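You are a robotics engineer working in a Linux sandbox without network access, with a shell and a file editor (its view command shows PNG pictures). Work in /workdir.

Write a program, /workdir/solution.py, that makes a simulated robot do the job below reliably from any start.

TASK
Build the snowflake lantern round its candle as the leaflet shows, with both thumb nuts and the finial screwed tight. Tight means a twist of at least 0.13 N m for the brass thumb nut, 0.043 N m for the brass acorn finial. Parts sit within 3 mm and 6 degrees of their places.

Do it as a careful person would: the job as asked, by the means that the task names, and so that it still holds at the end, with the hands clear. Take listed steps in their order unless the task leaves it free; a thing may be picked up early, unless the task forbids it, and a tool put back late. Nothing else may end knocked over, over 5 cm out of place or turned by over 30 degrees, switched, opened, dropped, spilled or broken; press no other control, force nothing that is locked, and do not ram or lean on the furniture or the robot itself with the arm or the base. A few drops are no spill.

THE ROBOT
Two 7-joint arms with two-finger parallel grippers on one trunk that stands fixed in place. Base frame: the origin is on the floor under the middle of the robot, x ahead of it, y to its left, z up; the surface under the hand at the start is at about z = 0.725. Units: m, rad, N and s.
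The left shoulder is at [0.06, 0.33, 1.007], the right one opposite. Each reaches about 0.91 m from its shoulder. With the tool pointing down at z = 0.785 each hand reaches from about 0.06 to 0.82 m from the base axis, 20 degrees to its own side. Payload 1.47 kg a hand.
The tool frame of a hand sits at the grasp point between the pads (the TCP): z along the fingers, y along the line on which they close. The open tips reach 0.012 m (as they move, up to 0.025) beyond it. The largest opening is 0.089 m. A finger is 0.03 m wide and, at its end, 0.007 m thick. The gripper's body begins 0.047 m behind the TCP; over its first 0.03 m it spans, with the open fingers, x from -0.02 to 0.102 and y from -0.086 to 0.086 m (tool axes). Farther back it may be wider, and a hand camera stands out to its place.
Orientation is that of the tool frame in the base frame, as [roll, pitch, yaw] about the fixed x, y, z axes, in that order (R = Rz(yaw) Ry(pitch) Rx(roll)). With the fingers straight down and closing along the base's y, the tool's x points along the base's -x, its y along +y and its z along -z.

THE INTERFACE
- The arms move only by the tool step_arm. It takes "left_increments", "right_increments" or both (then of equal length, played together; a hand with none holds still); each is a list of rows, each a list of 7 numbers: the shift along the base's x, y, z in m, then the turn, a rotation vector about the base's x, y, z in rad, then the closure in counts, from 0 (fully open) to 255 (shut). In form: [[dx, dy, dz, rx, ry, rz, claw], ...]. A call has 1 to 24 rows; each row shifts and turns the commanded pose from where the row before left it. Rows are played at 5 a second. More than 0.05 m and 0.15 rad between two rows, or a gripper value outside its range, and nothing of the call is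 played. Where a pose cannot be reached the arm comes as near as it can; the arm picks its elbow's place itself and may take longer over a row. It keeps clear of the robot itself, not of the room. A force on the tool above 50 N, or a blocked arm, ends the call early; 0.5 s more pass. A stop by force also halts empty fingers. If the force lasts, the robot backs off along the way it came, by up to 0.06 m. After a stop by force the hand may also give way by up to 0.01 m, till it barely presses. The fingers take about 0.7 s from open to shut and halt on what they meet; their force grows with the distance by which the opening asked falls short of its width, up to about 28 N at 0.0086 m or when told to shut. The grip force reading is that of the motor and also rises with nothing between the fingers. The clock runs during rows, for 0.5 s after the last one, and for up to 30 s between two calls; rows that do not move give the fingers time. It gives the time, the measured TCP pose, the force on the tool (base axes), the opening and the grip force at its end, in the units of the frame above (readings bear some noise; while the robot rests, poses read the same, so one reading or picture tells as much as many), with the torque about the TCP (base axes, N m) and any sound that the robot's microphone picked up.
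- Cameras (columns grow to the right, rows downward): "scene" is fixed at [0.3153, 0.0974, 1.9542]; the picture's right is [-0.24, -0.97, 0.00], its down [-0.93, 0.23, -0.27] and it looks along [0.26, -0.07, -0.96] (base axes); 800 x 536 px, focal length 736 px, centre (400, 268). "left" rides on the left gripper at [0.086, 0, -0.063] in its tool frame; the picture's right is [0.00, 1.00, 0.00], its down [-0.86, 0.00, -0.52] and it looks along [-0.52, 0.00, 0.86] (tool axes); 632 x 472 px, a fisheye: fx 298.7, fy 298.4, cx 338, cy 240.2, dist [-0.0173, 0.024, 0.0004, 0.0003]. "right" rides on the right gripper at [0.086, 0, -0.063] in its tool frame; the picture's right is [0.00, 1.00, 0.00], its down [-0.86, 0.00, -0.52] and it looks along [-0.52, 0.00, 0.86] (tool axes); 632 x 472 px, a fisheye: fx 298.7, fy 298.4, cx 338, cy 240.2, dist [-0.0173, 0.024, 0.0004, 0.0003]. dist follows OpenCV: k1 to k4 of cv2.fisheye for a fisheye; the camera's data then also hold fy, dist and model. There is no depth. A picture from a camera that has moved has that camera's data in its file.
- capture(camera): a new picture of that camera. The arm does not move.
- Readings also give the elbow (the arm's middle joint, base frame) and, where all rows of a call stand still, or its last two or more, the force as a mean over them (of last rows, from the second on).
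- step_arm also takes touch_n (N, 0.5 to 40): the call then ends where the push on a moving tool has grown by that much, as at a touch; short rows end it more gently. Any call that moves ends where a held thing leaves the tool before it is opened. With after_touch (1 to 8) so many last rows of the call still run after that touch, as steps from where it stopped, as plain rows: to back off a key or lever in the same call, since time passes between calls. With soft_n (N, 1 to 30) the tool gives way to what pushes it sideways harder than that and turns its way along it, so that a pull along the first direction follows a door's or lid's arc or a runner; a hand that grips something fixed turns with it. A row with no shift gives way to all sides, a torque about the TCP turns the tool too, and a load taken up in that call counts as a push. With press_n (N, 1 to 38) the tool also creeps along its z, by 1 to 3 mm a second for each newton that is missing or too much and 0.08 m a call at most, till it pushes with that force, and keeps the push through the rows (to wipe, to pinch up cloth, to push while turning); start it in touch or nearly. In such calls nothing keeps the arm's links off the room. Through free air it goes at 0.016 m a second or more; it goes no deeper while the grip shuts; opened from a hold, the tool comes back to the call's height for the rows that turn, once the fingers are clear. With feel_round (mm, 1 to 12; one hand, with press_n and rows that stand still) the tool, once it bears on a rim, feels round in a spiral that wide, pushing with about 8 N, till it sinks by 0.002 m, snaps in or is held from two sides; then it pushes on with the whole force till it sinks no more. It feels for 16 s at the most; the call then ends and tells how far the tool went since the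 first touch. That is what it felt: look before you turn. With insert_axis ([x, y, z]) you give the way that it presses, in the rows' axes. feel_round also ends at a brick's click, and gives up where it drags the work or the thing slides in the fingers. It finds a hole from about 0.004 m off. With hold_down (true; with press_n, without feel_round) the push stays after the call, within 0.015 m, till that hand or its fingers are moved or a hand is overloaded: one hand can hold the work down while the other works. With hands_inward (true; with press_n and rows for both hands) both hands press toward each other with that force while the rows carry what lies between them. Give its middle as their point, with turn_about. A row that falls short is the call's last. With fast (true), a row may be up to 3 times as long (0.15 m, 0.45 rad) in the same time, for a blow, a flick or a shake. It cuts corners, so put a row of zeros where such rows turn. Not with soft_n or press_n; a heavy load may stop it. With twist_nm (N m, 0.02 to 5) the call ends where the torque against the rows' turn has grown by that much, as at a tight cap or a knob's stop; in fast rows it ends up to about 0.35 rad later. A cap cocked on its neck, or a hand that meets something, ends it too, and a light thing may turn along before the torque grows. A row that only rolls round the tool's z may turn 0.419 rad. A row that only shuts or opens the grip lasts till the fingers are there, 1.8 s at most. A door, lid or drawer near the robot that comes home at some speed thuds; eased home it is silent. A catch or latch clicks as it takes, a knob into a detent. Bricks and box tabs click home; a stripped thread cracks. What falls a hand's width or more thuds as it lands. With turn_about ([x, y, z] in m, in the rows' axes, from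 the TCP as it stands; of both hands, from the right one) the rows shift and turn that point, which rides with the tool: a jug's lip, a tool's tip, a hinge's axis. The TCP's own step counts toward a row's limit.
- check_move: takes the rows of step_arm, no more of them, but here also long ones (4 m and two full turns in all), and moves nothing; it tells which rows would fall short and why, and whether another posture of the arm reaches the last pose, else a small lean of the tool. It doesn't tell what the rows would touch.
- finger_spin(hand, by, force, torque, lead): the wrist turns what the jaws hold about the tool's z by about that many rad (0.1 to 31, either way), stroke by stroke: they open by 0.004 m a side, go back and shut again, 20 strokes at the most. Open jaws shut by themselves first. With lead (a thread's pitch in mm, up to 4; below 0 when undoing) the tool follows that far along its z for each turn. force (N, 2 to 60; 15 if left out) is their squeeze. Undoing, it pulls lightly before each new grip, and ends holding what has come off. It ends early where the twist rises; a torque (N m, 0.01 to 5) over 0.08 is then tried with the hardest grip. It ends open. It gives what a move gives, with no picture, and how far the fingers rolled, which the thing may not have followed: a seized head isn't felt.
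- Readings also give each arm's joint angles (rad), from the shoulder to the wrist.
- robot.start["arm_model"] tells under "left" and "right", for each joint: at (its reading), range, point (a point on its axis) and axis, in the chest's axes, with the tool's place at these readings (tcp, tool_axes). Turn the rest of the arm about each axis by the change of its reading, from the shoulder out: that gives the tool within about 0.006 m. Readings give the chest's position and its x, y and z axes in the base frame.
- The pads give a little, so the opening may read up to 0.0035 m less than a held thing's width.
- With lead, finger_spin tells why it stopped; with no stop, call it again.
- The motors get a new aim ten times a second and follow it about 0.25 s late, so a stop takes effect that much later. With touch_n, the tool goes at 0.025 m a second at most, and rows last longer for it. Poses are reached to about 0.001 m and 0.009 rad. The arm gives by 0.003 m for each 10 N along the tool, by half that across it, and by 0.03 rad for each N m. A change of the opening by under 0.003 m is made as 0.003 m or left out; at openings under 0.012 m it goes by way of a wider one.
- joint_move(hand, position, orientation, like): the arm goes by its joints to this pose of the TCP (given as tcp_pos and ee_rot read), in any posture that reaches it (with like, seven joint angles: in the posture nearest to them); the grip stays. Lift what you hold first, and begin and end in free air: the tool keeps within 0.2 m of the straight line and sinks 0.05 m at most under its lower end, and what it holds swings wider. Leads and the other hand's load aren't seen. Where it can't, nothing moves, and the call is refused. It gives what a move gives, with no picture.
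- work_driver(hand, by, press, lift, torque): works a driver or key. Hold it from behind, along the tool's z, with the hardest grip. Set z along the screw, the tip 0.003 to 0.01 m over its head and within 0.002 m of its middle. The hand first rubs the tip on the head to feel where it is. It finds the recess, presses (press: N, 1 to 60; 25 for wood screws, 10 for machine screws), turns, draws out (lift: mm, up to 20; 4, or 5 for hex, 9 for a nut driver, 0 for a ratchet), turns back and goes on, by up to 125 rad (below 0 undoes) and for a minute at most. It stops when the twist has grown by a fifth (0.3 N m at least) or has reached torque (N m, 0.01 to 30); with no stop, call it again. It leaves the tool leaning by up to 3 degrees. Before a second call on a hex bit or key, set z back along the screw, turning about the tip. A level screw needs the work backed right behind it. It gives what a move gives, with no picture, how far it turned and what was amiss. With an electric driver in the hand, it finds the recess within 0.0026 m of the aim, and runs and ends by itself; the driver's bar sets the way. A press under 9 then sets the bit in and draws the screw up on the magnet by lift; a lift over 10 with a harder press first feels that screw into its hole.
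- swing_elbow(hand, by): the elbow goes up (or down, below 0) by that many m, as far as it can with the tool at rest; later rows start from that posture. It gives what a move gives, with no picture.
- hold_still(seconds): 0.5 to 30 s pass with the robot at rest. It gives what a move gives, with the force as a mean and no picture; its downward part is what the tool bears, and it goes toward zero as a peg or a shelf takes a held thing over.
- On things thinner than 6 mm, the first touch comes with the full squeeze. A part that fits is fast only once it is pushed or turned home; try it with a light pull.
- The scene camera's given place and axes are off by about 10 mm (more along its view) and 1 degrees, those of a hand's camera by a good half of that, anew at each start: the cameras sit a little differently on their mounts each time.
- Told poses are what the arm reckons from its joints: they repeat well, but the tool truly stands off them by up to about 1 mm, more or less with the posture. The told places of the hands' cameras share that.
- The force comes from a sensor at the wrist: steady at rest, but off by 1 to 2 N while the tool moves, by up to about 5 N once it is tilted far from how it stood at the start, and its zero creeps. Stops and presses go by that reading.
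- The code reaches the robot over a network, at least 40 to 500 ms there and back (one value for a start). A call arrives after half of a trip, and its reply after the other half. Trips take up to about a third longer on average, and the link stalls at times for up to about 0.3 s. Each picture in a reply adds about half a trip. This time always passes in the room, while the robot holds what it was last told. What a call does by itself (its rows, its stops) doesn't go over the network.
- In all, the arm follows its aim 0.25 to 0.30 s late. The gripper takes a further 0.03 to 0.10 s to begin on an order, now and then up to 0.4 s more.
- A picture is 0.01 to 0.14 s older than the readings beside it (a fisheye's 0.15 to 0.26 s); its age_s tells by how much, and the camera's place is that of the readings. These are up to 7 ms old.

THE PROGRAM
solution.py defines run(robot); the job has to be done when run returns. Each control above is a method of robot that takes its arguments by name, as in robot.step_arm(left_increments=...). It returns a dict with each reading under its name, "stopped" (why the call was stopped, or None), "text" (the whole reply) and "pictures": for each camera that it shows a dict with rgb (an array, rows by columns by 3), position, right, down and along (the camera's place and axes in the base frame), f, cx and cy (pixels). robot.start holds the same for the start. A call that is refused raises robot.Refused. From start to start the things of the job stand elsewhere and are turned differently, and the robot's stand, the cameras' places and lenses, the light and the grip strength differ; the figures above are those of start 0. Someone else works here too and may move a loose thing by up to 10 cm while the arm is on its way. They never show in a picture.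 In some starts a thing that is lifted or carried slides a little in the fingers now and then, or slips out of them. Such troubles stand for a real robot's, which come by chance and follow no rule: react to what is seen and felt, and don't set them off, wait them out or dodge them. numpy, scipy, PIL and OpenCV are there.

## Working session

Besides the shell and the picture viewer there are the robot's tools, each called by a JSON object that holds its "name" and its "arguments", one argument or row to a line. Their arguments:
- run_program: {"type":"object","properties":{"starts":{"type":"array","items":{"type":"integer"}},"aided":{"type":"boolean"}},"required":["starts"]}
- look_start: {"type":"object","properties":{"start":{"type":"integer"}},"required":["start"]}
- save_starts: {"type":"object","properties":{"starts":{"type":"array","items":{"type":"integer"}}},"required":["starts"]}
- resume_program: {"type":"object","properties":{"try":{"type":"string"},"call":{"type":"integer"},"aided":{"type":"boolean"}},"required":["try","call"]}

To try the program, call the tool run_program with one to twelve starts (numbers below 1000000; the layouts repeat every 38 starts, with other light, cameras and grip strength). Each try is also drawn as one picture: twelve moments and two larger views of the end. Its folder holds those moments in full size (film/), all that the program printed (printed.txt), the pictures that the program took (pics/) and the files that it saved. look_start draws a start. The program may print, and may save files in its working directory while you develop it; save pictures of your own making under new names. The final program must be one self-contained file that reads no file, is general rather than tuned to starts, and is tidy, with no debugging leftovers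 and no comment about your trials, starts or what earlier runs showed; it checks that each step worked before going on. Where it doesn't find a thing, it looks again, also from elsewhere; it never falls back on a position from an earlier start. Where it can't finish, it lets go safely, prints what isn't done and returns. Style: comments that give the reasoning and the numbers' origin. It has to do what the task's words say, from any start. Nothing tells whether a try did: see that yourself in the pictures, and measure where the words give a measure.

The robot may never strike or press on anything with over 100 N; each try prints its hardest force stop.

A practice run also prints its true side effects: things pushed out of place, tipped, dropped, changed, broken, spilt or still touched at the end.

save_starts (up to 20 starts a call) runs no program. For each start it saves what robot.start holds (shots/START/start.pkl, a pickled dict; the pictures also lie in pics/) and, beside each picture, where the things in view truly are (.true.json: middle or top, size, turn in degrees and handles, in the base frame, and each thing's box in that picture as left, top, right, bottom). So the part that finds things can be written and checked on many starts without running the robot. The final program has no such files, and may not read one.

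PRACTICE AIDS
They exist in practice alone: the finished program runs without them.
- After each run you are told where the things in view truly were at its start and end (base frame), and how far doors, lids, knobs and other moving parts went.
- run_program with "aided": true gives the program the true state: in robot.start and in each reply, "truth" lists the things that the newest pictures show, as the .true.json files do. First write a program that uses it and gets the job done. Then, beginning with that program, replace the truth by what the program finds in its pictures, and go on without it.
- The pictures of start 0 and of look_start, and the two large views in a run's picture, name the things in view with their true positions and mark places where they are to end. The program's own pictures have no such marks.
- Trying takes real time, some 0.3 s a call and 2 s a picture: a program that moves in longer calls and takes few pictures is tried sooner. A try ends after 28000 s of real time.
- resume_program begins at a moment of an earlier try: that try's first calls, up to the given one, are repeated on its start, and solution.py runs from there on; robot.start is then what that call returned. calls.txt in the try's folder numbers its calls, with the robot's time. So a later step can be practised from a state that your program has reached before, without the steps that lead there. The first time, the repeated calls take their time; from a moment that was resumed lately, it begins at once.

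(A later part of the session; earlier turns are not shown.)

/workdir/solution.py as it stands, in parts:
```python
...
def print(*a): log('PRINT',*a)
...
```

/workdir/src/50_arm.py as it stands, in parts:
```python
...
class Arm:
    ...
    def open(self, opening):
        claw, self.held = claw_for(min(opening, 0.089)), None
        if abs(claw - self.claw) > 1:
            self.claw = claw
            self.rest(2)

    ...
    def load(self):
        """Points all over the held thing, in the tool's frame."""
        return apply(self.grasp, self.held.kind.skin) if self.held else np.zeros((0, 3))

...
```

```bash
cd /workdir && sed -n 236,258p runs/038_start126/log.txt | cut -c1-330; cat src/65_grips.py
```

```text
 783.6 c345     look 44 left <0.3927 -0.0207 0.8268 y-106.6 t0.1>
 783.6 c345    = see 0.0015 other nut <0.3932 -0.0205 0.7250 y0.0 t0.0> ttilt 0 err [1.2, -0.5, 0.1] yaw 9.0 
 785.4 c347     look 45 left <0.3929 -0.0209 0.7989 y-106.6 t0.1>
 785.4 c347    = see 0.0002 other nut <0.3931 -0.0203 0.7250 y0.0 t0.0> ttilt 0 err [1.1, -0.3, 0.1] yaw 9.0 
 795.0 c353   = take True op 0.0207 
 795.0 c353   bring left
 795.0 c353    park right
 798.1 c356    look 46 left <0.5322 -0.0638 0.9379 y-110.6 t0.1>
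 798.1 c356    = see_in_hand None grasp [0.3, 0.0, 28.3] tilt 0.1  ttilt 0 err [1.1, -0.1, 0.7] yaw 3.0 
 798.1 c356    = see 0.0026 frame <0.5660 -0.1365 0.7250 y68.8 t0.0> ttilt 0 err [0.0, 0.5, -6.0] yaw -0.2 
 798.1 c356   = bring <0.0560 0.0560 0.1580 y0.0 t0.0>  
 798.1 c356   set_on_stud left <0.0560 0.0560 0.1580 y0.0 t0.0>
 801.2 c358    = hover True <0.5343 -0.0637 0.9258 y-111.1 t0.1> 
 804.1 c359     STOP in row 11 (left hand): the force on the tool changed by as muc [0.5341, -0.0635, 0.9174] [-0.1, -0.1, 0.1] [-0.04, -0.1, 0.0] {}
 804.1 c359    = lower True (0.0150)<0.5341 -0.0635 0.9174 y-111.2 t0.1>[-0.1 -0.1  0.1] foot 0.8891 
 805.5 c360   screw
 866.8 c363    SPIN {'hand': 'left', 'by': 31, 'lead': 1.0, 'torque': 0.2} {'stopped': None, 'time_s': 866.8, 'fingers rolled': 17.453, 'strokes': 7} [0.5328, -0.0641, 0.9161] [-0.08, -0.03, -0.01]
 937.8 c366    SPIN {'hand': 'left', 'by': 27.547, 'lead': 1.0, 'torque': 0.2} {'stopped': None, 'time_s': 937.8, 'fingers rolled': 19.548, 'strokes': 7} [0.5318, -0.0638, 0.9122] [-0.08, -0.04, 0.0]
1005.4 c373    SPIN {'hand': 'left', 'by': 7.999000000000002, 'lead': 1.0, 'torque': 0.2} {'stopped': None, 'time_s': 1005.4, 'fingers rolled': 4.747, 'strokes': 8} [0.5346, -0.0588, 0.9129] [-0.05, -0.03, -0.01]
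1007.4 c374  PRINT Setback: a move is out of the reach of the left arm
1007.4 c374  recover
1007.4 c374  screw
1008.5 c375  PRINT Setback: a move is out of the reach of the left arm
# ---------------------------------------------------------------- choosing grips

ORDER = (CANDLE, PANE, RIM, NUT, ROOF, FINIAL)   # as on the leaflet
HOVER = 0.045   # the hand stands this far back from a grip while it looks
# With how much tilt a thing may be let go to stand, and to lie: well short of where it would fall the other way.
RIGHTS_ITSELF = {NUT: (.5, .3), ROOF: (.65, 0), CANDLE: (.1, 0), FINIAL: (.05, 0), RIM: (0, 0)}
# Choices of lean, roll, skew and aside (see grips).
PLAIN = ([0], [0], [0], [0])
LEANED = ([-.3, .3, -.55, .55, -.8, -.92], [0], [0], [0, -5 * MM, 5 * MM])
# A pane can't be stood anywhere else; where it is far off it is tipped by the 3 degrees that its slot allows.
FOR_PANES = ([0, -.2, .2, -.4, .4], [0, -.055, .055], [0], [0])


def by_effort(ways):
    return sorted((way for way in ways if way[0] < np.inf), key=lambda way: way[0])


def contrived(thing):
    """The choices for a thing that is far off or hemmed in. Only a round thing can be taken out of square, and a
    small one that lies even by its ends."""
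    skews = [0] if thing.kind.turns else [0, -.17, .17]
    if thing.lies:
        skews = [0] if thing.kind is CANDLE else np.arange(-4, 6) * np.pi / 10
    rolls = [0] if thing.kind is RIM else [0, -.17, .17]
    return [0, -.3, .3, -.55, .55, -.75, -.92], rolls, skews, [0, -8 * MM, 8 * MM]


def skewed(thing, T):
    """Whether the fingers take a lying thing out of square; their friction may then keep it so."""
    return thing.lies and abs(T[:3, 1] @ thing.T[:3, 2]) > .2


def width_for(thing, T):
    return np.ptp(thing.kind.shape.points @ thing.T[:3, :3].T @ T[:3, 1]) if skewed(thing, T) else thing.kind.width


def opening_for(thing, T):
    """Room to spare on either side; more for the candle, and for a pane, which leans in its slot."""
    return round(width_for(thing, T) + (0.026 if thing.kind in (CANDLE, PANE) else 0.018), 3)


def way_out(thing, T):
    """The shift by which the hand comes to a grip and leaves it. A pane has to go along its own plane."""
    return 0.038 * unit(UP - T[2, 1] * T[:3, 1]) if thing.kind is PANE else -HOVER * T[:3, 2]


def pinches(thing, arm):
    """Where the fingers can close on a thing, and along which line."""
    kind, quarters, middle = thing.kind, np.arange(4) * np.pi / 2, thing.kind.held_at * UP
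    if thing.lies:
        return [(apply(thing.T, middle), sign * unit(np.cross(thing.T[:3, 2], UP))) for sign in (1, -1)]
    if not kind.turns:
        out, point = thing.middle - arm.kin.shoulder, spot_of(kind, thing.T) + middle
        return [(point, heading(np.arctan2(out[1], out[0]) + k * np.pi / 6)) for k in range(12)]
    if kind is FRAME:
        ways = [(POST_AT * 2 ** .5 * heading(a + np.pi / 4), b) for a in quarters for b in quarters]
    elif kind is RIM:
        ways = [(BAR_AT * heading(a), a + b) for a in quarters for b in (0, np.pi)]
    else:
        ways = [(0, a + np.pi / 2) for a in quarters[::4 // kind.turns]]
    return [(apply(thing.T, point + middle), thing.T[:3, :3] @ heading(a)) for point, a in ways]


def grips(thing, arm, lean, roll, skew, aside):
    """Tool poses that hold a thing, each with how far the finger tips go past the point that they hold. lean turns
    them about the line on which the fingers close, so the pads stay flat on it; above 0 it lowers the camera. roll and
    skew turn that line out of level and out of square, which the thing follows when the pads close. aside is how far
    from the pads' middle they take it, toward the camera."""
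    kind = thing.kind
    depth = min(kind.depth, 5 * MM) if thing.lies and kind is not CANDLE else kind.depth
    for held, line in pinches(thing, arm):
        yaw = np.arctan2(line[1], line[0]) - np.pi / 2 + skew
        pivot = apply(thing.T, 11 * MM * UP) if kind is PANE else held   # a pane tips about its slot
        T = (pose(pivot, rotation((roll + np.arcsin(line[2])) * heading(yaw)))
             @ tool(held - pivot, yaw, lean_toward(heading(yaw), lean)))
        reach, half = finger_reach(width_for(thing, T)), opening_for(thing, T) / 2 + 7.3 * MM
        T = T @ pose((-aside, 0, depth - reach))
        corners = [(x, y, reach) for x in (-0.016, 0.016) for y in (-half, half)]
        if kind is ROOF:   # the fingers stay over its slope, which begins at 38 mm
            T = shifted(T, max(0, 39.5 * MM - apply(inv(thing.T) @ T, corners)[:, 2].min()) * thing.T[:3, 2])
        T = shifted(T, max(0, TABLE + 1.5 * MM - apply(T, corners)[:, 2].min()) * UP)
        # The line on which a lying thing touches the pads has to be well on them; an upright one's reaches higher.
        x, _, z = apply(inv(T), held)
        if kind is PANE or abs(x) < 13 * MM and reach - z > (2.5 * MM if thing.lies else -1.5 * MM):
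            yield T, reach - z


def gripped(thing, T):
    """A thing's pose in the frame of the tool that has closed on it at T: the pads centre it and turn it square."""
    kind, grasp = thing.kind, inv(T) @ thing.T
    if skewed(thing, T):
        return grasp
    point = kind.held_at * UP
    if kind in (RIM, FRAME):   # held by the bar or post next to the finger tips
        tips = apply(inv(grasp), 0.02 * UP)
        point = point + np.round(tips / POST_AT).clip(-1, 1) * [1, 1, 0] * (BAR_AT if kind is RIM else POST_AT)
    across = grasp[1, :3]   # the closing line in the thing's own frame
    square = np.round(across) if kind.turns else unit(across * [1, 1, 0])
    held = apply(grasp, point) * [1, 0, 1]
    R = grasp[:3, :3] @ turn_onto(square, across)
    return pose(held - R @ point, R)


def resting(kind, T):
    """How a thing comes to rest that is let go at T, just over the table."""
    spot = spot_of(kind, T)
    if kind.turns:
        return upright(*spot, yaw_of(T))
    if tilt_of(T) > 1:
        return upright(*spot, np.arctan2(T[1, 2], T[0, 2])) @ lying(kind)
    return upright(*spot) if T[2, 2] > 0 else turned_over(kind, upright(*spot))


def setting(thing, grasp, tip):
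    """(awkwardness, tool pose) to set a held thing down over the origin, or None. With tip it is turned a quarter
    toward upright. The table keeps the hand from leaning far, so it may have to be let go with some tilt left."""
    kind, ways, rests = thing.kind, [], [np.eye(3)]
    if thing.inverted and tip:
        rests = [rotation(sign * np.pi / 2 * grasp[1, :3]) for sign in (1, -1)]
    elif (thing.inverted or thing.lies) and not tip:
        rests = [turn_onto(thing.T[:3, 2], resting(kind, thing.T)[:3, 2]) @ thing.T[:3, :3]]
    hand = hand_skin(round(kind.width + 0.014, 3))
    for rest in rests:
        exact = pose(R=rest) @ inv(grasp)
        for tilt in np.arange(0, RIGHTS_ITSELF[kind][int(tilt_of(rest) > 1)] + .01, .05):
            T = exact @ nudge([0, 0, 0, 0, np.sign(exact[2, 0]) * -tilt, 0])
            foot, heights = apply(T @ grasp, kind.shape.points)[:, 2].min(), apply(T, hand)[:, 2]
            floor = min(foot, heights[hand[:, 2] > 0].min() - 1.5 * MM)
            if T[2, 2] < -.4 and heights[hand[:, 2] <= 0].min() - floor > 11 * MM and foot - floor < 7 * MM:
                middle = apply(T @ grasp, kind.height / 2 * UP)
                ways.append((tilt + (foot - floor) / (10 * MM), shifted(T, -middle * [1, 1, 0] - floor * UP)))
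    return next(((effort + tilt_of(T) ** 2, T) for effort, T in by_effort(ways)), None)


def tool_poses(kind, seat, grasp):
    """The tool's poses that bring a thing, held by grasp, to a seat: one for each way round that it fits."""
    if kind.turns:
        ways, first = 2 if kind is RIM else kind.turns, 0
    else:   # the hand with the candle only passes between the posts when it is square to them
        ways, first = 4 if kind is CANDLE else 8, yaw_of(seat) - yaw_and_lean(seat @ inv(grasp))[0]
    return [seat @ upright(0, 0, 0, first + 2 * np.pi * k / ways) @ inv(grasp) for k in range(ways)]


class Planner(Room):
    """Which arm takes a thing, and how. Parts go into the lantern with the fingers straight down; what can't be
    taken so, because it lies or is far off, is first put down at a better spot."""

    frame = None
    reserve = 0.   # of the arm's length, kept back while the job is only thought through

    def built(self, kind=None):
        return [thing for thing in self.things if thing.base is self.frame and kind in (None, thing.kind)]

    def next_part(self):
        """Of like parts the farthest that can go straight in goes first, since it has the least choice of seats."""
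        for kind in ORDER:
            loose = sorted((thing for thing in self.things if thing.kind is kind and thing.base is not self.frame),
                           key=lambda thing: -thing.middle[0])
            if loose:
                found = [thing for thing in loose if thing in self.others()]
                return next((thing for thing in found if self.direct(thing)), (found or loose)[0])
        return None

    def seats(self, kind):
        """The empty places for a kind of part, in the frame's own frame."""
        rim_top = POST_TOP + RIM.height
        places = {CANDLE: [pose(SEAT_FLOOR * UP)], RIM: [pose(POST_TOP * UP)],
                  PANE: [upright(0, 0, 0, k * np.pi / 2) @ pose((0, POST_AT, BASE_TOP)) for k in range(4)],
                  NUT: [pose((k * POST_AT, k * POST_AT, rim_top)) for k in (1, -1)],
                  ROOF: [pose((rim_top - ROOF_PLUG) * UP)], FINIAL: [pose((rim_top - ROOF_PLUG + ROOF.height) * UP)]}
        return [seat for seat in places[kind]
                if all(np.linalg.norm((thing.local - seat)[:2, 3]) > 0.02 for thing in self.built(kind))]

    def headroom(self, kind, seat):
        """From a seat up to where the part's foot is 12 mm over the studs."""
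        return 12 * MM + (ROOF_STUD - ROOF.height if kind is FINIAL else STUD_TOP + 2 * MM - seat[2, 3])

    def seatings(self, arm, thing, grasp, known=None):
        """(effort, tool pose, seat) for the ways in which an arm can put a thing in, the best first."""
        known, ways, kind = {} if known is None else known, [], thing.kind
        but = [thing, *self.built(), *[self.frame] * (kind is NUT)]   # the fingers come near these by design
        for seat in self.seats(kind):
            for T in tool_poses(kind, self.frame.T @ seat, grasp):
                key = (arm.side, *np.round(T[:3].ravel(), 3))
                if key not in known:
                    known[key] = self.effort(arm, T, self.headroom(kind, seat) * UP, kind.width, but, self.reserve)
                ways.append((known[key], T, seat))
        return by_effort(ways)

    def picks(self, thing, choices, more=lambda T: 0):
        """(effort, arm, tool pose) for the ways of taking a thing, the best first. more gives a grip's further
        effort. Grips like one that has failed rank lower, and after two failures they are left out."""
        ways = []
        for arm, (lean, roll, skew, aside) in product(self.arms, product(*choices)):
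            for T, depth in grips(thing, arm, lean, roll, skew, aside):
                failures = sum(np.linalg.norm(rotvec(inv(T) @ failed)) < .5 for failed in thing.failed_grips)
                effort = np.inf if failures > 1 else more(T)
                if effort < np.inf:
                    effort += self.effort(arm, T, way_out(thing, T), opening_for(thing, T), [thing])
                ways.append((effort + failures + 100 * (thing.kind.depth - depth)
                             + abs(lean) + 4 * abs(roll) + abs(skew) + 30 * abs(aside), arm, T))
        return by_effort(ways)

    def direct(self, thing):
        """The best (arm, tool pose) to take a thing and put it straight in, or None."""
        if thing.lies or thing.inverted or thing.askew:
            return None
        known = {}
        for choices in [PLAIN, FOR_PANES] if thing.kind is PANE else [PLAIN]:
            ways = [(effort + more, arm, T) for effort, arm, T in self.picks(thing, choices)
                    for more, _, _ in self.seatings(arm, thing, gripped(thing, T), known)[:1]]
            if ways:
                return by_effort(ways)[0][1:]
        return None

    def free_spots(self, thing, avoid=()):
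        """Places on the near part of the table with room round them; first those near the thing and in the reach of
        both arms. avoid holds further points to keep off."""
        spots = np.array([(x, y, TABLE) for x in np.arange(0.3 + thing.kind.radius, 0.66, 0.02)
                          for y in np.arange(-0.5, 0.51, 0.02)])
        room = self.gap(spots, [thing], 0.3)
        if len(avoid):
            room = np.minimum(room, np.linalg.norm(spots[:, None, :2] - avoid[:, :2], axis=2).min(1))
        room -= thing.kind.height / 2 if thing.lies else thing.kind.radius
        cost = (np.linalg.norm(spots[:, :2] - [0.42, 0], axis=1) + .6 * np.linalg.norm(spots - thing.middle, axis=1)
                - 3 * np.minimum(room, 0.12))
        chosen = []
        for k in np.argsort(cost):
            if room[k] > 0.04 and all(np.linalg.norm(spots[k] - spot) > 0.07 for spot in chosen):
                chosen.append(spots[k])
        return chosen[:25]

    def puttings(self, arm, thing, T, spot):
        """The tool's pose T over the origin, brought to a spot and turned every way; the best first."""
        poses = [upright(*spot, yaw) @ T for yaw in np.arange(12) * np.pi / 6]
        return [T for _, T in by_effort(
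            (self.effort(arm, T, -HOVER * T[:3, 2], thing.kind.width + 0.014, [thing]), T) for T in poses)]

    def relay(self, thing, choices, then=None, tip=False, avoid=()):
        """(arm, grip, pose of the tool at which to let go) that bring a thing to where then() finds a roomy grip.
        To tip a thing, the hand takes it leaned one way and sets it down leaned the other way."""
        def setting_for(T):
            return setting(thing, gripped(thing, T), tip) or (np.inf, None)

        def roomy(arm, T, *_):
            return self.effort(arm, T, 2 * way_out(thing, T), opening_for(thing, T), [thing], room=0.012) < np.inf

        ways = self.picks(thing, choices, lambda T: setting_for(T)[0])
        ways = by_effort(way for arm in self.arms for way in [way for way in ways if way[1] is arm][:2])
        was, ways = thing.T, [(arm, T, gripped(thing, T), setting_for(T)[1]) for _, arm, T in ways]
        try:
            for spot in self.free_spots(thing, avoid) if ways else []:
                for arm, T, grasp, low in ways:
                    for put in self.puttings(arm, thing, low, spot)[:4]:
                        thing.put(resting(thing.kind, put @ grasp))
                        if not then or (way := then()) and roomy(*way):
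                            return arm, T, put
        finally:
            thing.put(was)
        return None

    def plan(self, thing):
        """(arm, grip, where to put the thing down or None if it goes straight to its seat), or None."""
        def direct():
            return self.direct(thing)

        def tipped():   # an inverted nut is first laid on its side
            return self.relay(thing, LEANED, tipped if thing.inverted else direct, tip=True)

        way = direct()
        if way or thing.kind is PANE:
            return way and (*way, None)
        then = tipped if thing.lies or thing.inverted else direct
        way = then is tipped and tipped()
        if not way and thing.kind is NUT and thing.lies and thing.fell:   # either end may be its top
            thing.put(turned_over(NUT, thing.T))
            way = tipped()
        for choices in (PLAIN, LEANED, contrived(thing)):
            way = way or self.relay(thing, choices, then)
        return way

    def put_aside(self, thing, swept):
        return self.relay(thing, PLAIN, avoid=swept) or self.relay(thing, LEANED, avoid=swept)

    def rehearse(self, shift=np.zeros(3), blockers=(), swept=()):
        """Think the whole job through, with the blockers put aside and the frame shifted. True if it can be done."""
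        saved, self.reserve = [(thing, thing.T, thing.base) for thing in self.things], 6 * MM
        try:
            for thing in blockers:
                way = self.put_aside(thing, swept)
                if not way:
                    return False
                thing.put(resting(thing.kind, way[2] @ gripped(thing, way[1])))
            self.frame.put(shifted(self.frame.T, shift))
            while thing := self.next_part():
                if thing.kind is PANE:
                    ways = filter(None, [self.direct(thing)])
                elif (not thing.lost and self.frame.distance(thing.middle[None]) < 0.15
                      and not (self.picks(thing, PLAIN) or self.picks(thing, LEANED))):
                    return False   # the lantern hems it in
                else:   # it can be put down and taken anew, so any plain grip will do
                    thing.put(upright(*thing.T[:2, 3], TABLE))
                    ways = [(arm, T) for arm in self.arms for T, _ in grips(thing, arm, 0, 0, 0, 0)]
                seats = (seat for arm, T in ways for *_, seat in self.seatings(arm, thing, gripped(thing, T)))
                seat = next(seats, None)
                if seat is None:
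                    return False
                thing.put(self.frame.T @ seat, self.frame)
            return True
        finally:
            self.reserve = 0.
            for thing, T, base in sorted(saved, key=lambda entry: entry[2] is not None):
                thing.put(T, base)

    def plan_drag(self):
        """A short drag of the frame to where the job can be done, as (arm, grip, shift, small parts in its way,
        points of the ground that it sweeps). Within 0.58 m of a shoulder an arm serves all four sides."""
        frame, ways = self.frame, []
        panes = np.mean([thing.middle for thing in self.things if thing.kind is PANE], axis=0)
        shoulder = min((arm.kin.shoulder for arm in self.arms), key=lambda p: np.linalg.norm(p - panes))
        foot = apply(frame.T, FRAME.skin[FRAME.skin[:, 2] < 0.01])
        for shift in [length * heading(k * np.pi / 12) for length in np.arange(0.03, 0.34, 0.02) for k in range(24)]:
            goal, length = frame.T[:3, 3] + shift, np.linalg.norm(shift)
            if goal[0] > 0.38 and np.linalg.norm((goal - shoulder)[:2]) < 0.58:
                swept = np.concatenate([foot + t * shift for t in np.linspace(0, 1, 2 + int(length / 0.03))])
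                blockers = [thing for thing in self.others(frame, *self.built())
                            if thing.distance(swept).min() < min(0.03, thing.distance(foot).min() - 2 * MM)]
                if not any(thing.kind in (HOLDER, PANE, LEAFLET) for thing in blockers):
                    room = self.gap(foot + shift, [frame, *self.built(), *blockers]).min()
                    ways.append((length + 0.1 * len(blockers) - room, shift, blockers, swept))
        picks = self.picks(frame, PLAIN)
        for _, shift, blockers, swept in by_effort(ways)[:40]:
            for _, arm, T in picks:
                if max(self.effort(arm, shifted(T, t * shift), HOVER * UP, opening_for(frame, T), [frame, *blockers])
                       for t in (1, .5)) < np.inf:
                    if self.rehearse(shift, blockers, swept):
                        return arm, T, shift, blockers, swept
                    break
        return None
```

```bash
cd /workdir && cat > /tmp/solution_print.py <<'E'
def run(robot):
    for k,v in robot.start.items():
        if k.startswith('left'): print(k,v)
E
cp solution.py /tmp/solution_keep.py; cp /tmp/solution_print.py solution.py; sed -n 368,378p runs/038_start126/calls.txt | cut -c1-250
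```

```text
368 940.9 s step_arm
369 942.0 s step_arm
370 943.1 s step_arm
371 944.3 s step_arm
372 945.5 s step_arm
373 1005.4 s finger_spin
374 1007.4 s step_arm
375 1008.5 s step_arm
376 1011.0 s swing_elbow
377 1011.3 s check_move
378 1016.8 s step_arm
```

{"name": "resume_program", "arguments": {
  "try": "038_start126",
  "call": 373,
  "aided": true
}}

```text
start 126: the program ran to its end; ended at 1005 s after 0 calls; force stops 0; side effects: none; picture: runs/039_start126/film.png
truly, at the start (base frame, m): red lantern frame middle [0.566, -0.135, 0.81], turned 70.0 degrees; cream church candle middle [0.614, 0.023, 0.772], turned 4.0 degrees; snowflake pane middle [0.568, 0.131, 0.793], turned -90.0 degrees; snowflake pane middle [0.616, 0.131, 0.793], turned -90.0 degrees; snowflake pane middle [0.659, 0.131, 0.793], turned -90.0 degrees; snowflake pane middle [0.707, 0.13, 0.793], turned -90.0 degrees; red top rim middle [0.51, -0.413, 0.731], turned -163.0 degrees; green lantern roof middle [0.597, 0.28, 0.761], turned 173.0 degrees; brass thumb nut middle [0.632, -0.333, 0.732], turned 98.0 degrees; brass thumb nut middle [0.845, -0.348, 0.732], turned -126.0 degrees; brass acorn finial middle [0.4, 0.136, 0.737], turned -12.0 degrees
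truly, at the end (base frame, m): red lantern frame middle [0.565, -0.133, 0.81], turned 68.0 degrees; cream church candle middle [0.564, -0.133, 0.785], turned -111.0 degrees; snowflake pane middle [0.543, -0.185, 0.807], turned 158.0 degrees; snowflake pane middle [0.617, -0.154, 0.807], turned 68.0 degrees; snowflake pane middle [0.587, -0.081, 0.807], turned 158.0 degrees; snowflake pane middle [0.513, -0.111, 0.807], turned -112.0 degrees; red top rim middle [0.564, -0.133, 0.877], turned -112.0 degrees; green lantern roof middle [0.597, 0.28, 0.761], turned 173.0 degrees; brass thumb nut middle [0.596, -0.206, 0.89], turned -133.0 degrees; brass acorn finial middle [0.4, 0.136, 0.737], turned -12.0 degrees; pane holder middle [0.637, 0.131, 0.739], turned -90.0 degrees; snowflake lantern leaflet middle [0.882, -0.099, 0.858], turned -90.0 degrees
left_tcp_pos [0.5344, -0.0586, 0.9129]
left_ee_rot [3.141, 0.002, 1.924]
left_ft_force [-0.1, 0.4, 0.7]
left_mean force [-0.22, 0.19, 0.67]
left_wrist_torque [-0.05, -0.03, -0.01]
left_opening 0.0315
left_grasp_force 0.0
left_joint angles [-0.093, 1.484, 1.883, 1.377, -1.543, 1.892, -3.058]
left_elbow [0.3542, 0.307, 1.0493]
```

{"name": "resume_program", "arguments": {
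  "try": "038_start126",
  "call": 362,
  "aided": true
}}

```text
start 126: the program ran to its end; ended at 808 s after 0 calls; force stops 0; side effects: none; picture: runs/040_start126/film.png
truly, at the start (base frame, m): red lantern frame middle [0.566, -0.135, 0.81], turned 70.0 degrees; cream church candle middle [0.614, 0.023, 0.772], turned 4.0 degrees; snowflake pane middle [0.568, 0.131, 0.793], turned -90.0 degrees; snowflake pane middle [0.616, 0.131, 0.793], turned -90.0 degrees; snowflake pane middle [0.659, 0.131, 0.793], turned -90.0 degrees; snowflake pane middle [0.707, 0.13, 0.793], turned -90.0 degrees; red top rim middle [0.51, -0.413, 0.731], turned -163.0 degrees; green lantern roof middle [0.597, 0.28, 0.761], turned 173.0 degrees; brass thumb nut middle [0.632, -0.333, 0.732], turned 98.0 degrees; brass thumb nut middle [0.845, -0.348, 0.732], turned -126.0 degrees; brass acorn finial middle [0.4, 0.136, 0.737], turned -12.0 degrees
truly, at the end (base frame, m): red lantern frame middle [0.566, -0.136, 0.81], turned 69.0 degrees; cream church candle middle [0.565, -0.136, 0.785], turned -110.0 degrees; snowflake pane middle [0.545, -0.189, 0.807], turned 159.0 degrees; snowflake pane middle [0.618, -0.157, 0.807], turned 69.0 degrees; snowflake pane middle [0.586, -0.084, 0.807], turned 159.0 degrees; snowflake pane middle [0.514, -0.117, 0.807], turned -111.0 degrees; red top rim middle [0.565, -0.137, 0.877], turned -111.0 degrees; green lantern roof middle [0.597, 0.28, 0.761], turned 173.0 degrees; brass thumb nut middle [0.598, -0.209, 0.89], turned -132.0 degrees; brass acorn finial middle [0.4, 0.136, 0.737], turned -12.0 degrees; pane holder middle [0.637, 0.131, 0.739], turned -90.0 degrees; snowflake lantern leaflet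 middle [0.882, -0.099, 0.858], turned -90.0 degrees
left_tcp_pos [0.534, -0.0636, 0.9187]
left_ee_rot [-3.14, -0.002, -1.941]
left_ft_force [-0.4, 0.2, 0.5]
left_wrist_torque [-0.03, -0.07, 0.0]
left_opening 0.0288
left_grasp_force 0.1
left_joint angles [0.574, 0.543, 0.157, 1.445, -0.087, 1.159, -1.196]
left_elbow [0.2201, 0.2171, 1.231]
left joints allow a turn about the tool's z of [2.094, -4.538]
```

{"name": "resume_program", "arguments": {
  "try": "038_start126",
  "call": 366,
  "aided": true
}}

```text
start 126: the program ran to its end; ended at 938 s after 0 calls; force stops 0; side effects: none; picture: runs/041_start126/film.png
truly, at the start (base frame, m): red lantern frame middle [0.566, -0.135, 0.81], turned 70.0 degrees; cream church candle middle [0.614, 0.023, 0.772], turned 4.0 degrees; snowflake pane middle [0.568, 0.131, 0.793], turned -90.0 degrees; snowflake pane middle [0.616, 0.131, 0.793], turned -90.0 degrees; snowflake pane middle [0.659, 0.131, 0.793], turned -90.0 degrees; snowflake pane middle [0.707, 0.13, 0.793], turned -90.0 degrees; red top rim middle [0.51, -0.413, 0.731], turned -163.0 degrees; green lantern roof middle [0.597, 0.28, 0.761], turned 173.0 degrees; brass thumb nut middle [0.632, -0.333, 0.732], turned 98.0 degrees; brass thumb nut middle [0.845, -0.348, 0.732], turned -126.0 degrees; brass acorn finial middle [0.4, 0.136, 0.737], turned -12.0 degrees
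truly, at the end (base frame, m): red lantern frame middle [0.564, -0.136, 0.81], turned 70.0 degrees; cream church candle middle [0.564, -0.136, 0.785], turned -109.0 degrees; snowflake pane middle [0.544, -0.189, 0.807], turned 160.0 degrees; snowflake pane middle [0.617, -0.156, 0.807], turned 70.0 degrees; snowflake pane middle [0.584, -0.083, 0.807], turned 160.0 degrees; snowflake pane middle [0.512, -0.116, 0.807], turned -110.0 degrees; red top rim middle [0.564, -0.136, 0.877], turned -110.0 degrees; green lantern roof middle [0.597, 0.28, 0.761], turned 173.0 degrees; brass thumb nut middle [0.598, -0.208, 0.89], turned -131.0 degrees; brass thumb nut middle [0.531, -0.064, 0.89], turned -143.0 degrees; brass acorn finial middle [0.4, 0.136, 0.737], turned -12.0 degrees; pane holder middle [0.637, 0.131, 0.739], turned -90.0 degrees; snowflake lantern leaflet middle [0.882, -0.099, 0.858], turned -90.0 degrees
left_tcp_pos [0.5318, -0.0637, 0.9123]
left_ee_rot [3.138, -0.007, 2.482]
left_ft_force [-0.1, 0.4, 0.8]
left_mean force [-0.23, 0.42, 0.78]
left_wrist_torque [-0.08, -0.04, 0.0]
left_opening 0.0315
left_grasp_force 0.0
left_joint angles [0.169, 0.667, 0.737, 1.435, -0.461, 1.225, -2.843]
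left_elbow [0.2632, 0.259, 1.2133]
```

```bash
cd /workdir && grep -h SPIN runs/03[268]_start*/log.txt | sed -E "s/.*'by': ([0-9.]+).*'stopped': (None|'[^']{0,25}).*'fingers rolled': ([0-9.]+), 'strokes': ([0-9]+).*/\1 \2 \3 \4/" | awk '{print}' | awk '{by=$1; r=$(NF-1); s=$NF; st=($2=="None")?"none":"stop"; if (st=="none" && r<by-1) print by, r, s}' | sort -n | uniq -c | head -50
```

```text
      1 7.999000000000002 4.747 8
      1 24.929 18.727 8
      1 25.627 19.46 9
      1 26.325 16.406 6
      1 26.325 19.618 9
      2 26.5 19.024 7
      2 26.5 19.373 7
      3 26.674 19.373 7
      4 26.849 19.373 7
      1 27.023 18.85 7
      1 27.372 19.024 7
      1 27.372 19.373 7
      3 27.372 19.548 7
      1 27.547 19.199 7
      1 27.547 19.373 7
      1 27.547 19.548 7
      4 27.721 19.373 7
      1 27.721 19.548 7
      3 27.896 19.373 7
      1 27.896 19.548 7
      1 28.07 16.755 6
      4 28.07 19.373 7
      3 28.07 19.548 7
      3 28.245 19.373 7
      1 28.419 19.373 7
      1 28.419 19.548 7
      2 31 16.581 6
      3 31 16.755 6
      8 31 16.93 6
      4 31 17.104 6
      5 31 17.279 7
      3 31 17.453 7
      5 31 17.628 7
      1 31 17.977 7
      4 31 18.151 7
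      5 31 18.326 7
      6 31 18.5 7
      2 31 18.675 7
      2 31 18.85 7
      2 31 19.024 7
      3 31 19.199 7
      4 31 19.373 7
      5 31 19.548 7
      8 31 19.722 7
      4 31 19.897 7
      5 31 20.071 7
      4 31 20.246 7
      4 31 20.42 7
      2 31 20.42 8
      3 31 20.595 7
```

```bash
cd /workdir && cp /tmp/solution_keep.py solution.py; grep -n "build_in finial" runs/038_start128/log.txt; awk '/build_in finial/{f=1} f' runs/038_start128/log.txt | cut -c1-260 | head -120
```

```text
434:1253.5 c638  build_in finial
1253.5 c638  build_in finial
1253.5 c638   take left finial <0.5772 0.3347 0.7564 y-49.2 t17.2>
1253.5 c638    park right
1267.3 c645     look 85 left <0.5859 0.3260 0.8298 y-49.2 t17.2>
1267.3 c645    = see 0.0010 finial <0.5585 0.3563 0.7348 y-50.2 t85.3> ttilt 85 err [-0.2, 0.7, -0.6] yaw -0.2 
1268.9 c647     look 86 left <0.5846 0.3254 0.7994 y-50.3 t17.2>
1268.9 c647    = see 0.0003 finial <0.5583 0.3562 0.7348 y-50.2 t85.3> ttilt 85 err [-0.5, 0.5, -0.6] yaw -0.2 
1281.5 c656   = take True op 0.0227 
1281.5 c656   put_down left <0.4008 0.2361 0.7561 y-120.0 t65.2>
1287.8 c660    look 87 left <0.4204 0.2727 0.7745 y-120.2 t65.5>
1287.8 c660    = see_in_hand None grasp [-19.5, 0.0, 27.3] tilt 3.1  ttilt 3 err [0.5, 0.3, 0.6] yaw 1.0 
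1293.4 c662     STOP in row 10 (left hand): the force on the tool changed by as muc [0.4015, 0.2358, 0.7554] [-1.0, 1.6, 5.3] [0.4, -0.44, 0.2] {}
1293.4 c662    = lower True (0.0160)<0.4015 0.2358 0.7554 y-120.6 t65.1>[-1.   1.6  5.3] foot 0.7263 
1296.0 c664   take right finial <0.3926 0.2204 0.7627 y148.9 t0.0>
1296.0 c664    park left
1308.5 c669    swing_elbow {'hand': 'right', 'by': 0.1621371682537398}
1315.4 c673     look 88 right <0.3931 0.2204 0.8386 y148.6 t0.1>
1315.4 c673    = see 0.0008 finial <0.3932 0.2209 0.7250 y0.0 t0.0> ttilt 0 err [0.2, 0.9, 0.1] yaw 31.0 
1317.0 c675     look 89 right <0.3937 0.2211 0.8083 y149.1 t0.3>
1317.0 c675    = see 0.0008 finial <0.3939 0.2204 0.7250 y0.0 t0.0> ttilt 0 err [0.9, 0.4, 0.1] yaw 31.0 
1326.0 c681   = take True op 0.0227 
1326.0 c681   bring right
1326.0 c681    park left
1334.8 c685    look 90 right <0.4948 0.0060 0.9967 y-79.4 t0.3>
1334.8 c685    = see_in_hand None grasp [1.6, 0.0, 35.7] tilt 1.0  ttilt 0 err [0.1, -0.4, 2.2] yaw 31.0 
1334.8 c685    = see 0.0005 frame <0.4956 0.0071 0.7250 y10.3 t0.0> ttilt 0 err [-0.4, 0.1, -6.0] yaw 0.3 
1334.8 c685   = bring <0.0000 0.0000 0.2113 y0.0 t0.0>  
1334.8 c685   set_on_stud right <0.0000 0.0000 0.2113 y0.0 t0.0>
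1338.5 c688    = hover True <0.4953 0.0092 0.9873 y-79.9 t0.3> 
1340.4 c689     STOP in row 6 (right hand): the force on the tool changed by as muc [0.4952, 0.009, 0.9846] [-1.2, 1.1, 1.0] [-0.18, -0.18, 0.02] {}
1340.4 c689    = lower True (0.0150)<0.4952 0.0090 0.9846 y-79.9 t0.3>[-1.2  1.1  1. ] foot 0.9489 
1355.8 c691    STOP in row 8 (right hand): it sank and bears again, or is held fro [0.4954, 0.0006, 0.9826] [-2.2, 0.8, 0.9] [-0.12, -0.06, 0.03] {'the right tool went since the first touch': [0.0003, -0.0085, -0.0023]}
1357.2 c693    look 91 right <0.4958 0.0007 0.9954 y-79.5 t1.2>
1357.2 c693    = see_in_hand None grasp [-0.4, 0.0, 36.3] tilt 1.8  ttilt 4 err [-0.0, 1.2, 1.3] yaw 30.9 
1357.2 c693    = see 0.0003 frame <0.4956 0.0072 0.7250 y10.1 t0.0> ttilt 0 err [-0.4, 0.2, -6.0] yaw 0.1 
1363.8 c699    = hover True <0.4954 0.0072 0.9877 y-80.0 t0.1> 
1365.4 c700     STOP in row 5 (right hand): the force on the tool changed by as muc [0.4959, 0.0071, 0.9858] [-1.2, 0.6, -1.5] [-0.11, -0.17, 0.02] {}
1365.4 c700    = lower True (0.0150)<0.4959 0.0071 0.9858 y-80.0 t0.1>[-1.2  0.6 -1.5] foot 0.9495 
1384.4 c702    STOP  [0.4949, 0.0056, 0.9833] [1.3, 1.6, 3.6] [-0.06, -0.22, 0.01] {'the right tool went since the first touch': [-0.0019, -0.0014, -0.0019]}
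1385.8 c704    look 92 right <0.4936 0.0056 0.9935 y-78.9 t0.1>
1385.8 c704    = see_in_hand None grasp [-1.9, -0.1, 36.3] tilt 2.5  ttilt 6 err [0.4, 1.6, 0.3] yaw 29.6 
1385.8 c704    = see 0.0003 frame <0.4955 0.0071 0.7250 y10.2 t0.0> ttilt 0 err [-0.5, 0.1, -6.0] yaw 0.2 
1392.4 c710    = hover True <0.4949 0.0073 0.9882 y-79.7 t2.9> 
1394.2 c711     STOP in row 6 (right hand): the force on the tool changed by as muc [0.4951, 0.0072, 0.9851] [-1.1, 1.1, -1.8] [-0.19, -0.16, 0.03] {}
1394.2 c711    = lower True (0.0150)<0.4951 0.0072 0.9851 y-79.7 t2.9>[-1.1  1.1 -1.8] foot 0.9488 
1413.2 c713    STOP  [0.4961, 0.0073, 0.9831] [-4.4, 0.0, 4.4] [-0.19, -0.16, 0.02] {'the right tool went since the first touch': [0.0007, 0.0004, -0.0016]}
1414.6 c715    look 93 right <0.4975 0.0075 0.9944 y-79.5 t3.1>
1414.6 c715    = see_in_hand None grasp [-3.4, -0.1, 36.3] tilt 2.1  ttilt 6 err [0.3, 2.2, 0.1] yaw 27.9 
1414.6 c715    = see 0.0005 frame <0.4960 0.0069 0.7250 y10.3 t0.0> ttilt 0 err [-0.0, -0.1, -6.0] yaw 0.3 
1417.1 c717    = hover True <0.4957 0.0069 0.9871 y-79.9 t5.4> 
1419.1 c718     STOP in row 7 (right hand): the force on the tool changed by as muc [0.4961, 0.0067, 0.9843] [-0.7, 0.7, -1.3] [-0.1, -0.14, 0.02] {}
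1419.1 c718    = lower True (0.0150)<0.4961 0.0067 0.9843 y-79.9 t5.4>[-0.7  0.7 -1.3] foot 0.9478 
1438.1 c720    STOP  [0.497, 0.0031, 0.9833] [-3.9, 2.0, 1.8] [-0.12, 0.01, 0.01] {'the right tool went since the first touch': [0.0004, -0.0037, -0.0007]}
1439.5 c722    look 94 right <0.4984 0.0021 0.9962 y-79.6 t5.1>
1439.5 c722    = see_in_hand None grasp [-4.4, 0.1, 35.8] tilt 2.9  ttilt 6 err [0.2, 1.3, 0.2] yaw 25.8 
1439.5 c722    = see 0.0004 frame <0.4959 0.0073 0.7250 y10.3 t0.0> ttilt 0 err [-0.1, 0.3, -6.0] yaw 0.3 
1442.2 c724    = hover True <0.4958 0.0082 0.9876 y-79.7 t8.1> 
1444.2 c725     STOP in row 6 (right hand): the force on the tool changed by as muc [0.4956, 0.0077, 0.9844] [-0.9, 0.7, -1.4] [-0.11, -0.13, 0.04] {}
1444.2 c725    = lower True (0.0150)<0.4956 0.0077 0.9844 y-79.7 t8.1>[-0.9  0.7 -1.4] foot 0.9483 
1460.7 c727    STOP in row 8 (right hand): it sank and bears again, or is held fro [0.4919, 0.01, 0.9838] [-0.8, 1.5, -0.9] [-0.07, -0.18, -0.01] {'the right tool went since the first touch': [-0.0039, 0.0023, -0.0004]}
1462.1 c729    look 95 right <0.4919 0.0099 0.9962 y-79.6 t8.6>
1462.1 c729    = see_in_hand None grasp [-4.8, -0.2, 35.0] tilt 1.4  ttilt 4 err [0.2, 2.0, 0.1] yaw 24.9 
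1462.1 c729    = see 0.0005 frame <0.4960 0.0069 0.7250 y10.3 t0.0> ttilt 0 err [0.0, -0.1, -6.0] yaw 0.3 
1462.1 c729  PRINT Setback: the finial does not find its stud
1462.1 c729  recover
1462.1 c729   park left
1462.1 c729   put_back right
1462.1 c729    put_down right <0.3116 -0.0587 0.7603 y-91.4 t9.8>
1466.0 c731  PRINT Setback: the right arm fell short of its path
1466.0 c731  recover
1466.0 c731   park left
1466.0 c731   put_back right
1466.0 c731    put_down right <0.3116 -0.0587 0.7603 y-91.4 t9.8>
1467.2 c733  PRINT Setback: the right arm fell short of its path
1467.2 c733  recover
1467.2 c733   park left
1467.2 c733   put_back right
1467.2 c733    put_down right <0.3116 -0.0587 0.7603 y-91.4 t9.8>
1468.4 c735  PRINT Setback: the right arm fell short of its path
1468.4 c735  recover
1468.4 c735   park left
1468.4 c735   put_back right
1468.4 c735    put_down right <0.3116 -0.0587 0.7603 y-91.4 t9.8>
1469.4 c737     STOP in row 2 (right hand): the force on the tool passed its limit  [0.3157, -0.0459, 0.8133] [-1.1, 1.6, 2.9] [-0.1, -0.12, 0.05] {'stops so far': '1, the hardest at 63 N'}
1469.4 c737  PRINT Setback: the right arm was stopped: stopped in row 2 (right hand): the force on the tool passed its limit at 63 N (the readings are from after the stop); the commanded pose is now the measured one
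1469.4 c737  recover
1469.4 c737   park left
1469.4 c737   put_back right
1469.4 c737    put_down right <0.3116 -0.0587 0.7603 y-91.4 t9.8>
1470.6 c739  PRINT Setback: the right arm fell short of its path
1470.6 c739  recover
1470.6 c739   park left
1470.6 c739   put_back right
1470.6 c739    put_down right <0.3116 -0.0587 0.7603 y-91.4 t9.8>
1471.8 c741  PRINT Setback: the right arm fell short of its path
1471.8 c741  recover
1471.8 c741   park left
1471.8 c741   put_back right
1471.8 c741    put_down right <0.3116 -0.0587 0.7603 y-91.4 t9.8>
1473.0 c743  PRINT Setback: the right arm fell short of its path
1473.0 c743  recover
1473.0 c743   park left
1473.0 c743   put_back right
1473.0 c743    put_down right <0.3116 -0.0587 0.7603 y-91.4 t9.8>
1474.1 c745     STOP in row 2 (right hand): the force on the tool passed its limit  [0.316, -0.0469, 0.8136] [-0.7, 0.4, 0.8] [-0.06, -0.18, 0.03] {'stops so far': '2, the hardest at 63 N'}
1474.1 c745  PRINT Setback: the right arm was stopped: stopped in row 2 (right hand): the force on the tool passed its limit at 58 N (the readings are from after the stop); the commanded pose is now the measured one
1474.1 c745  recover
1474.1 c745   park left
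1474.1 c745   put_back right
1474.1 c745    put_down right <0.3116 -0.0587 0.7603 y-91.4 t9.8>
1475.3 c747  PRINT Setback: the right arm fell short of its path
1475.3 c747  recover
1475.3 c747   park left
1475.3 c747   put_back right
1475.3 c747    put_down right <0.3116 -0.0587 0.7603 y-91.4 t9.8>
1476.5 c749  PRINT Setback: the right arm fell short of its path
1476.5 c749  recover
1476.5 c749   park left
1476.5 c749   put_back right
1476.5 c749    put_down right <0.3116 -0.0587 0.7603 y-91.4 t9.8>
```

```bash
cd /workdir && for d in runs/03[268]_start*; do echo -n "$(basename $d) "; awk '/build_in finial/{f=1} f' $d/log.txt | awk '/set_on_stud/{g=1} /screw/{g=0} g' | grep -E "= lower|feel|sank|press" | sed -E 's/.*= lower (True|False).*foot ([0-9.]+)/L\2/; s/.*STOP.*\[([0-9.-]+), ([0-9.-]+), ([0-9.]+)\] \[.*\] \[.*/F/' | tr '\n' ' '; awk '/build_in finial/{f=1} f' $d/log.txt | grep -E "see_in_hand" | tail -1 | sed -E 's/.*grasp/grasp/' ; done
```

```text
032_start21 F L0.9430  grasp [1.0, -0.2, 37.3] tilt 0.8  ttilt 1 err [-0.3, 0.7, 0.9] yaw -41.4 
032_start22 L0.9479  F L0.9469  F grasp [-0.4, 0.1, 36.5] tilt 0.8  ttilt 2 err [0.1, -0.2, 0.9] yaw 1.5 
032_start23 L0.9478  F grasp [0.6, -0.1, 36.8] tilt 0.9  ttilt 0 err [-0.1, -0.9, 1.5] yaw 37.1 
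032_start24 L0.9486  F L0.9497  F grasp [0.3, 0.0, 36.6] tilt 0.9  ttilt 2 err [0.3, -0.5, 1.6] yaw 42.8 
032_start25 L0.9436  grasp [0.5, 0.0, 36.6] tilt 0.6  ttilt 0 err [0.9, -0.9, 1.4] yaw 29.6 
032_start26 L0.9429  grasp [0.8, 0.0, 35.7] tilt 1.1  ttilt 0 err [-0.1, -0.4, 1.2] yaw 30.8 
032_start27 L0.9437  grasp [1.5, -0.1, 36.7] tilt 1.3  ttilt 0 err [-0.2, 0.3, 1.0] yaw -28.4 
032_start28 L0.9421  grasp [0.2, 0.0, 38.2] tilt 0.1  ttilt 0 err [-0.4, 0.3, -0.4] yaw -35.3 
032_start29 L0.9488  grasp [1.3, 0.0, 35.4] tilt 0.6  ttilt 0 err [0.8, 0.1, 1.0] yaw 29.0 
032_start30 L0.9433  grasp [0.5, -0.2, 37.1] tilt 1.1  ttilt 0 err [0.4, 0.4, 0.7] yaw -25.3 
032_start31 L0.9437  grasp [0.9, 0.1, 36.5] tilt 0.7  ttilt 0 err [0.0, -0.7, 2.3] yaw 28.5 
032_start32 L0.9484  grasp [1.2, -0.1, 36.6] tilt 0.5  ttilt 0 err [0.7, -1.1, 1.6] yaw -7.8 
036_start109 L0.9460  F L0.9445  grasp [1.4, -0.1, 37.9] tilt 1.3  ttilt 1 err [-0.6, 0.4, 2.2] yaw 21.9 
036_start110 grasp [-19.9, -0.0, 14.6] tilt 86.4  ttilt 86 err [0.7, 0.5, 1.7] yaw 15.6 
036_start111 L0.9469  F grasp [1.0, -0.1, 36.7] tilt 1.0  ttilt 0 err [-0.3, -0.3, 0.9] yaw 28.8 
036_start112 L0.9434  grasp [1.3, -0.2, 35.9] tilt 0.8  ttilt 0 err [-0.8, 1.3, 1.4] yaw -31.8 
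036_start113 L0.9439  grasp [1.6, 0.3, 35.6] tilt 0.9  ttilt 1 err [0.7, -0.1, 2.2] yaw 30.8 
036_start114 L0.9469  F grasp [0.2, -0.0, 37.0] tilt 0.5  ttilt 0 err [-0.9, -0.0, 1.3] yaw 30.8 
036_start115 L0.9420  grasp [0.0, 0.0, 38.3] tilt 0.1  ttilt 0 err [-0.3, 0.1, 0.0] yaw -19.5 
036_start116 L0.9439  grasp [1.5, -0.0, 36.1] tilt 0.5  ttilt 0 err [0.1, -0.6, 0.9] yaw -44.4 
036_start117 L0.9494  grasp [1.7, 0.0, 38.7] tilt 0.9  ttilt 0 err [0.5, -0.3, 3.0] yaw -13.6 
036_start118 L0.9430  grasp [-0.5, 0.0, 37.4] tilt 0.2  ttilt 0 err [0.7, 0.7, 0.1] yaw 30.8 
036_start119 036_start120 L0.9435  grasp [0.9, -0.1, 36.5] tilt 1.1  ttilt 1 err [0.4, 0.3, 1.0] yaw 28.6 
038_start121 038_start122 L0.9440  grasp [0.7, 0.1, 34.9] tilt 0.5  ttilt 0 err [-0.5, -1.1, 2.2] yaw -4.3 
038_start123 L0.9443  grasp [1.9, -0.2, 34.8] tilt 0.9  ttilt 0 err [0.1, -0.3, 1.7] yaw 18.0 
038_start124 L0.9487  F grasp [0.6, 0.1, 35.5] tilt 0.4  ttilt 0 err [0.0, -0.6, 1.9] yaw 36.7 
038_start125 L0.9438  grasp [1.0, 0.1, 35.5] tilt 0.7  ttilt 0 err [-0.6, 0.7, 2.0] yaw 31.2 
038_start126 038_start127 L0.9425  grasp [1.0, 0.2, 35.9] tilt 1.8  ttilt 0 err [0.4, -0.4, 0.5] yaw 28.7 
038_start128 L0.9489  F L0.9495  L0.9488  L0.9478  L0.9483  F grasp [-4.8, -0.2, 35.0] tilt 1.4  ttilt 4 err [0.2, 2.0, 0.1] yaw 24.9 
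038_start129 L0.9440  grasp [2.3, 0.0, 34.9] tilt 0.9  ttilt 0 err [1.0, -0.4, 1.7] yaw 0.9 
038_start130 L0.9483  F grasp [1.3, -0.1, 38.1] tilt 0.6  ttilt 0 err [0.8, -0.8, 1.1] yaw 40.9 
038_start131 L0.9487  grasp [2.0, -0.1, 36.3] tilt 0.5  ttilt 0 err [1.2, 0.0, 2.0] yaw -13.6 
038_start132 L0.9452  grasp [3.1, 0.1, 34.5] tilt 0.4  ttilt 0 err [-0.4, -1.0, 3.7] yaw 28.5 
```

```bash
cd /workdir && cat dev/off.py | head -60; python - <<'E'
import pickle
f=open('/workdir/runs/038_start128/shots.pkl','rb'); S=[]
while True:
    try: S.append(pickle.load(f))
    except EOFError: break
for k in range(90,96):
    s=S[k]
    print(k,[(t['name'][:12],t.get('centre'),t.get('tilt')) for t in s['truth'] if 'roof' in t['name'] or 'finial' in t['name']])
E
```

```text
import glob,pickle,sys,time
for f in sorted(glob.glob('/workdir/src/*.py')): exec(compile(open(f).read(),f,'exec'))
exec(open('/workdir/dev/vis.py').read().split('\n',1)[1])
KINDS=dict(PARTS); KINDS['pane']=PANE
class NoRobot:
    class Refused(Exception): pass
    def __init__(s,n): s.start=pickle.load(open(f'/workdir/shots/{n%38}/start.pkl','rb'))
    def check_move(s,**k): return {}
def state(run,k,V=None):
    """a Job as it was at look k"""
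    V=V or load3(run); s=V[k].s; J=Job(NoRobot(int(run.split('start')[1]))); J.things=[]; J.named=lambda n:next((t for t in J.things if t.name==n),None)
    for n,T,b,lost,held in s['things']:
        t=Thing(n,KINDS[n],T); t.lost=lost; t._b=b; J.things.append(t)
        if held: J._held=t
    for t in J.things:
        if t._b: t.put(t.T,J.named(t._b))
    J.frame=J.named('frame'); J.holder=J.named('holder')
    if J.named('rim') and J.named('rim').base: J.frame.kind=CAGE
    a=J.arms[s['h']=='right']; a.at=s['at']; a.opening=s['op']; a.mount=s['mount']; a.balance=s['balance']; a.joints=s.get('joints',a.kin.posture(a.at))
    if hasattr(J,'_held'): a.hold(J._held,J._held.T)
    V[k].arm=a
    return J,a,V
90 [('green lanter', [0.496, 0.006, 0.911], 0), ('brass acorn ', [0.495, 0.005, 0.978], 0)]
91 [('green lanter', [0.496, 0.004, 0.927], 4), ('brass acorn ', [0.496, 0.0, 0.977], 4)]
92 [('green lanter', [0.493, 0.01, 0.926], 6), ('brass acorn ', [0.493, 0.005, 0.976], 6)]
93 [('green lanter', [0.496, 0.011, 0.927], 6), ('brass acorn ', [0.497, 0.006, 0.977], 6)]
94 [('green lanter', [0.497, 0.006, 0.929], 6), ('brass acorn ', [0.498, 0.001, 0.979], 6)]
95 [('green lanter', [0.493, 0.011, 0.93], 4), ('brass acorn ', [0.492, 0.007, 0.98], 4)]
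```

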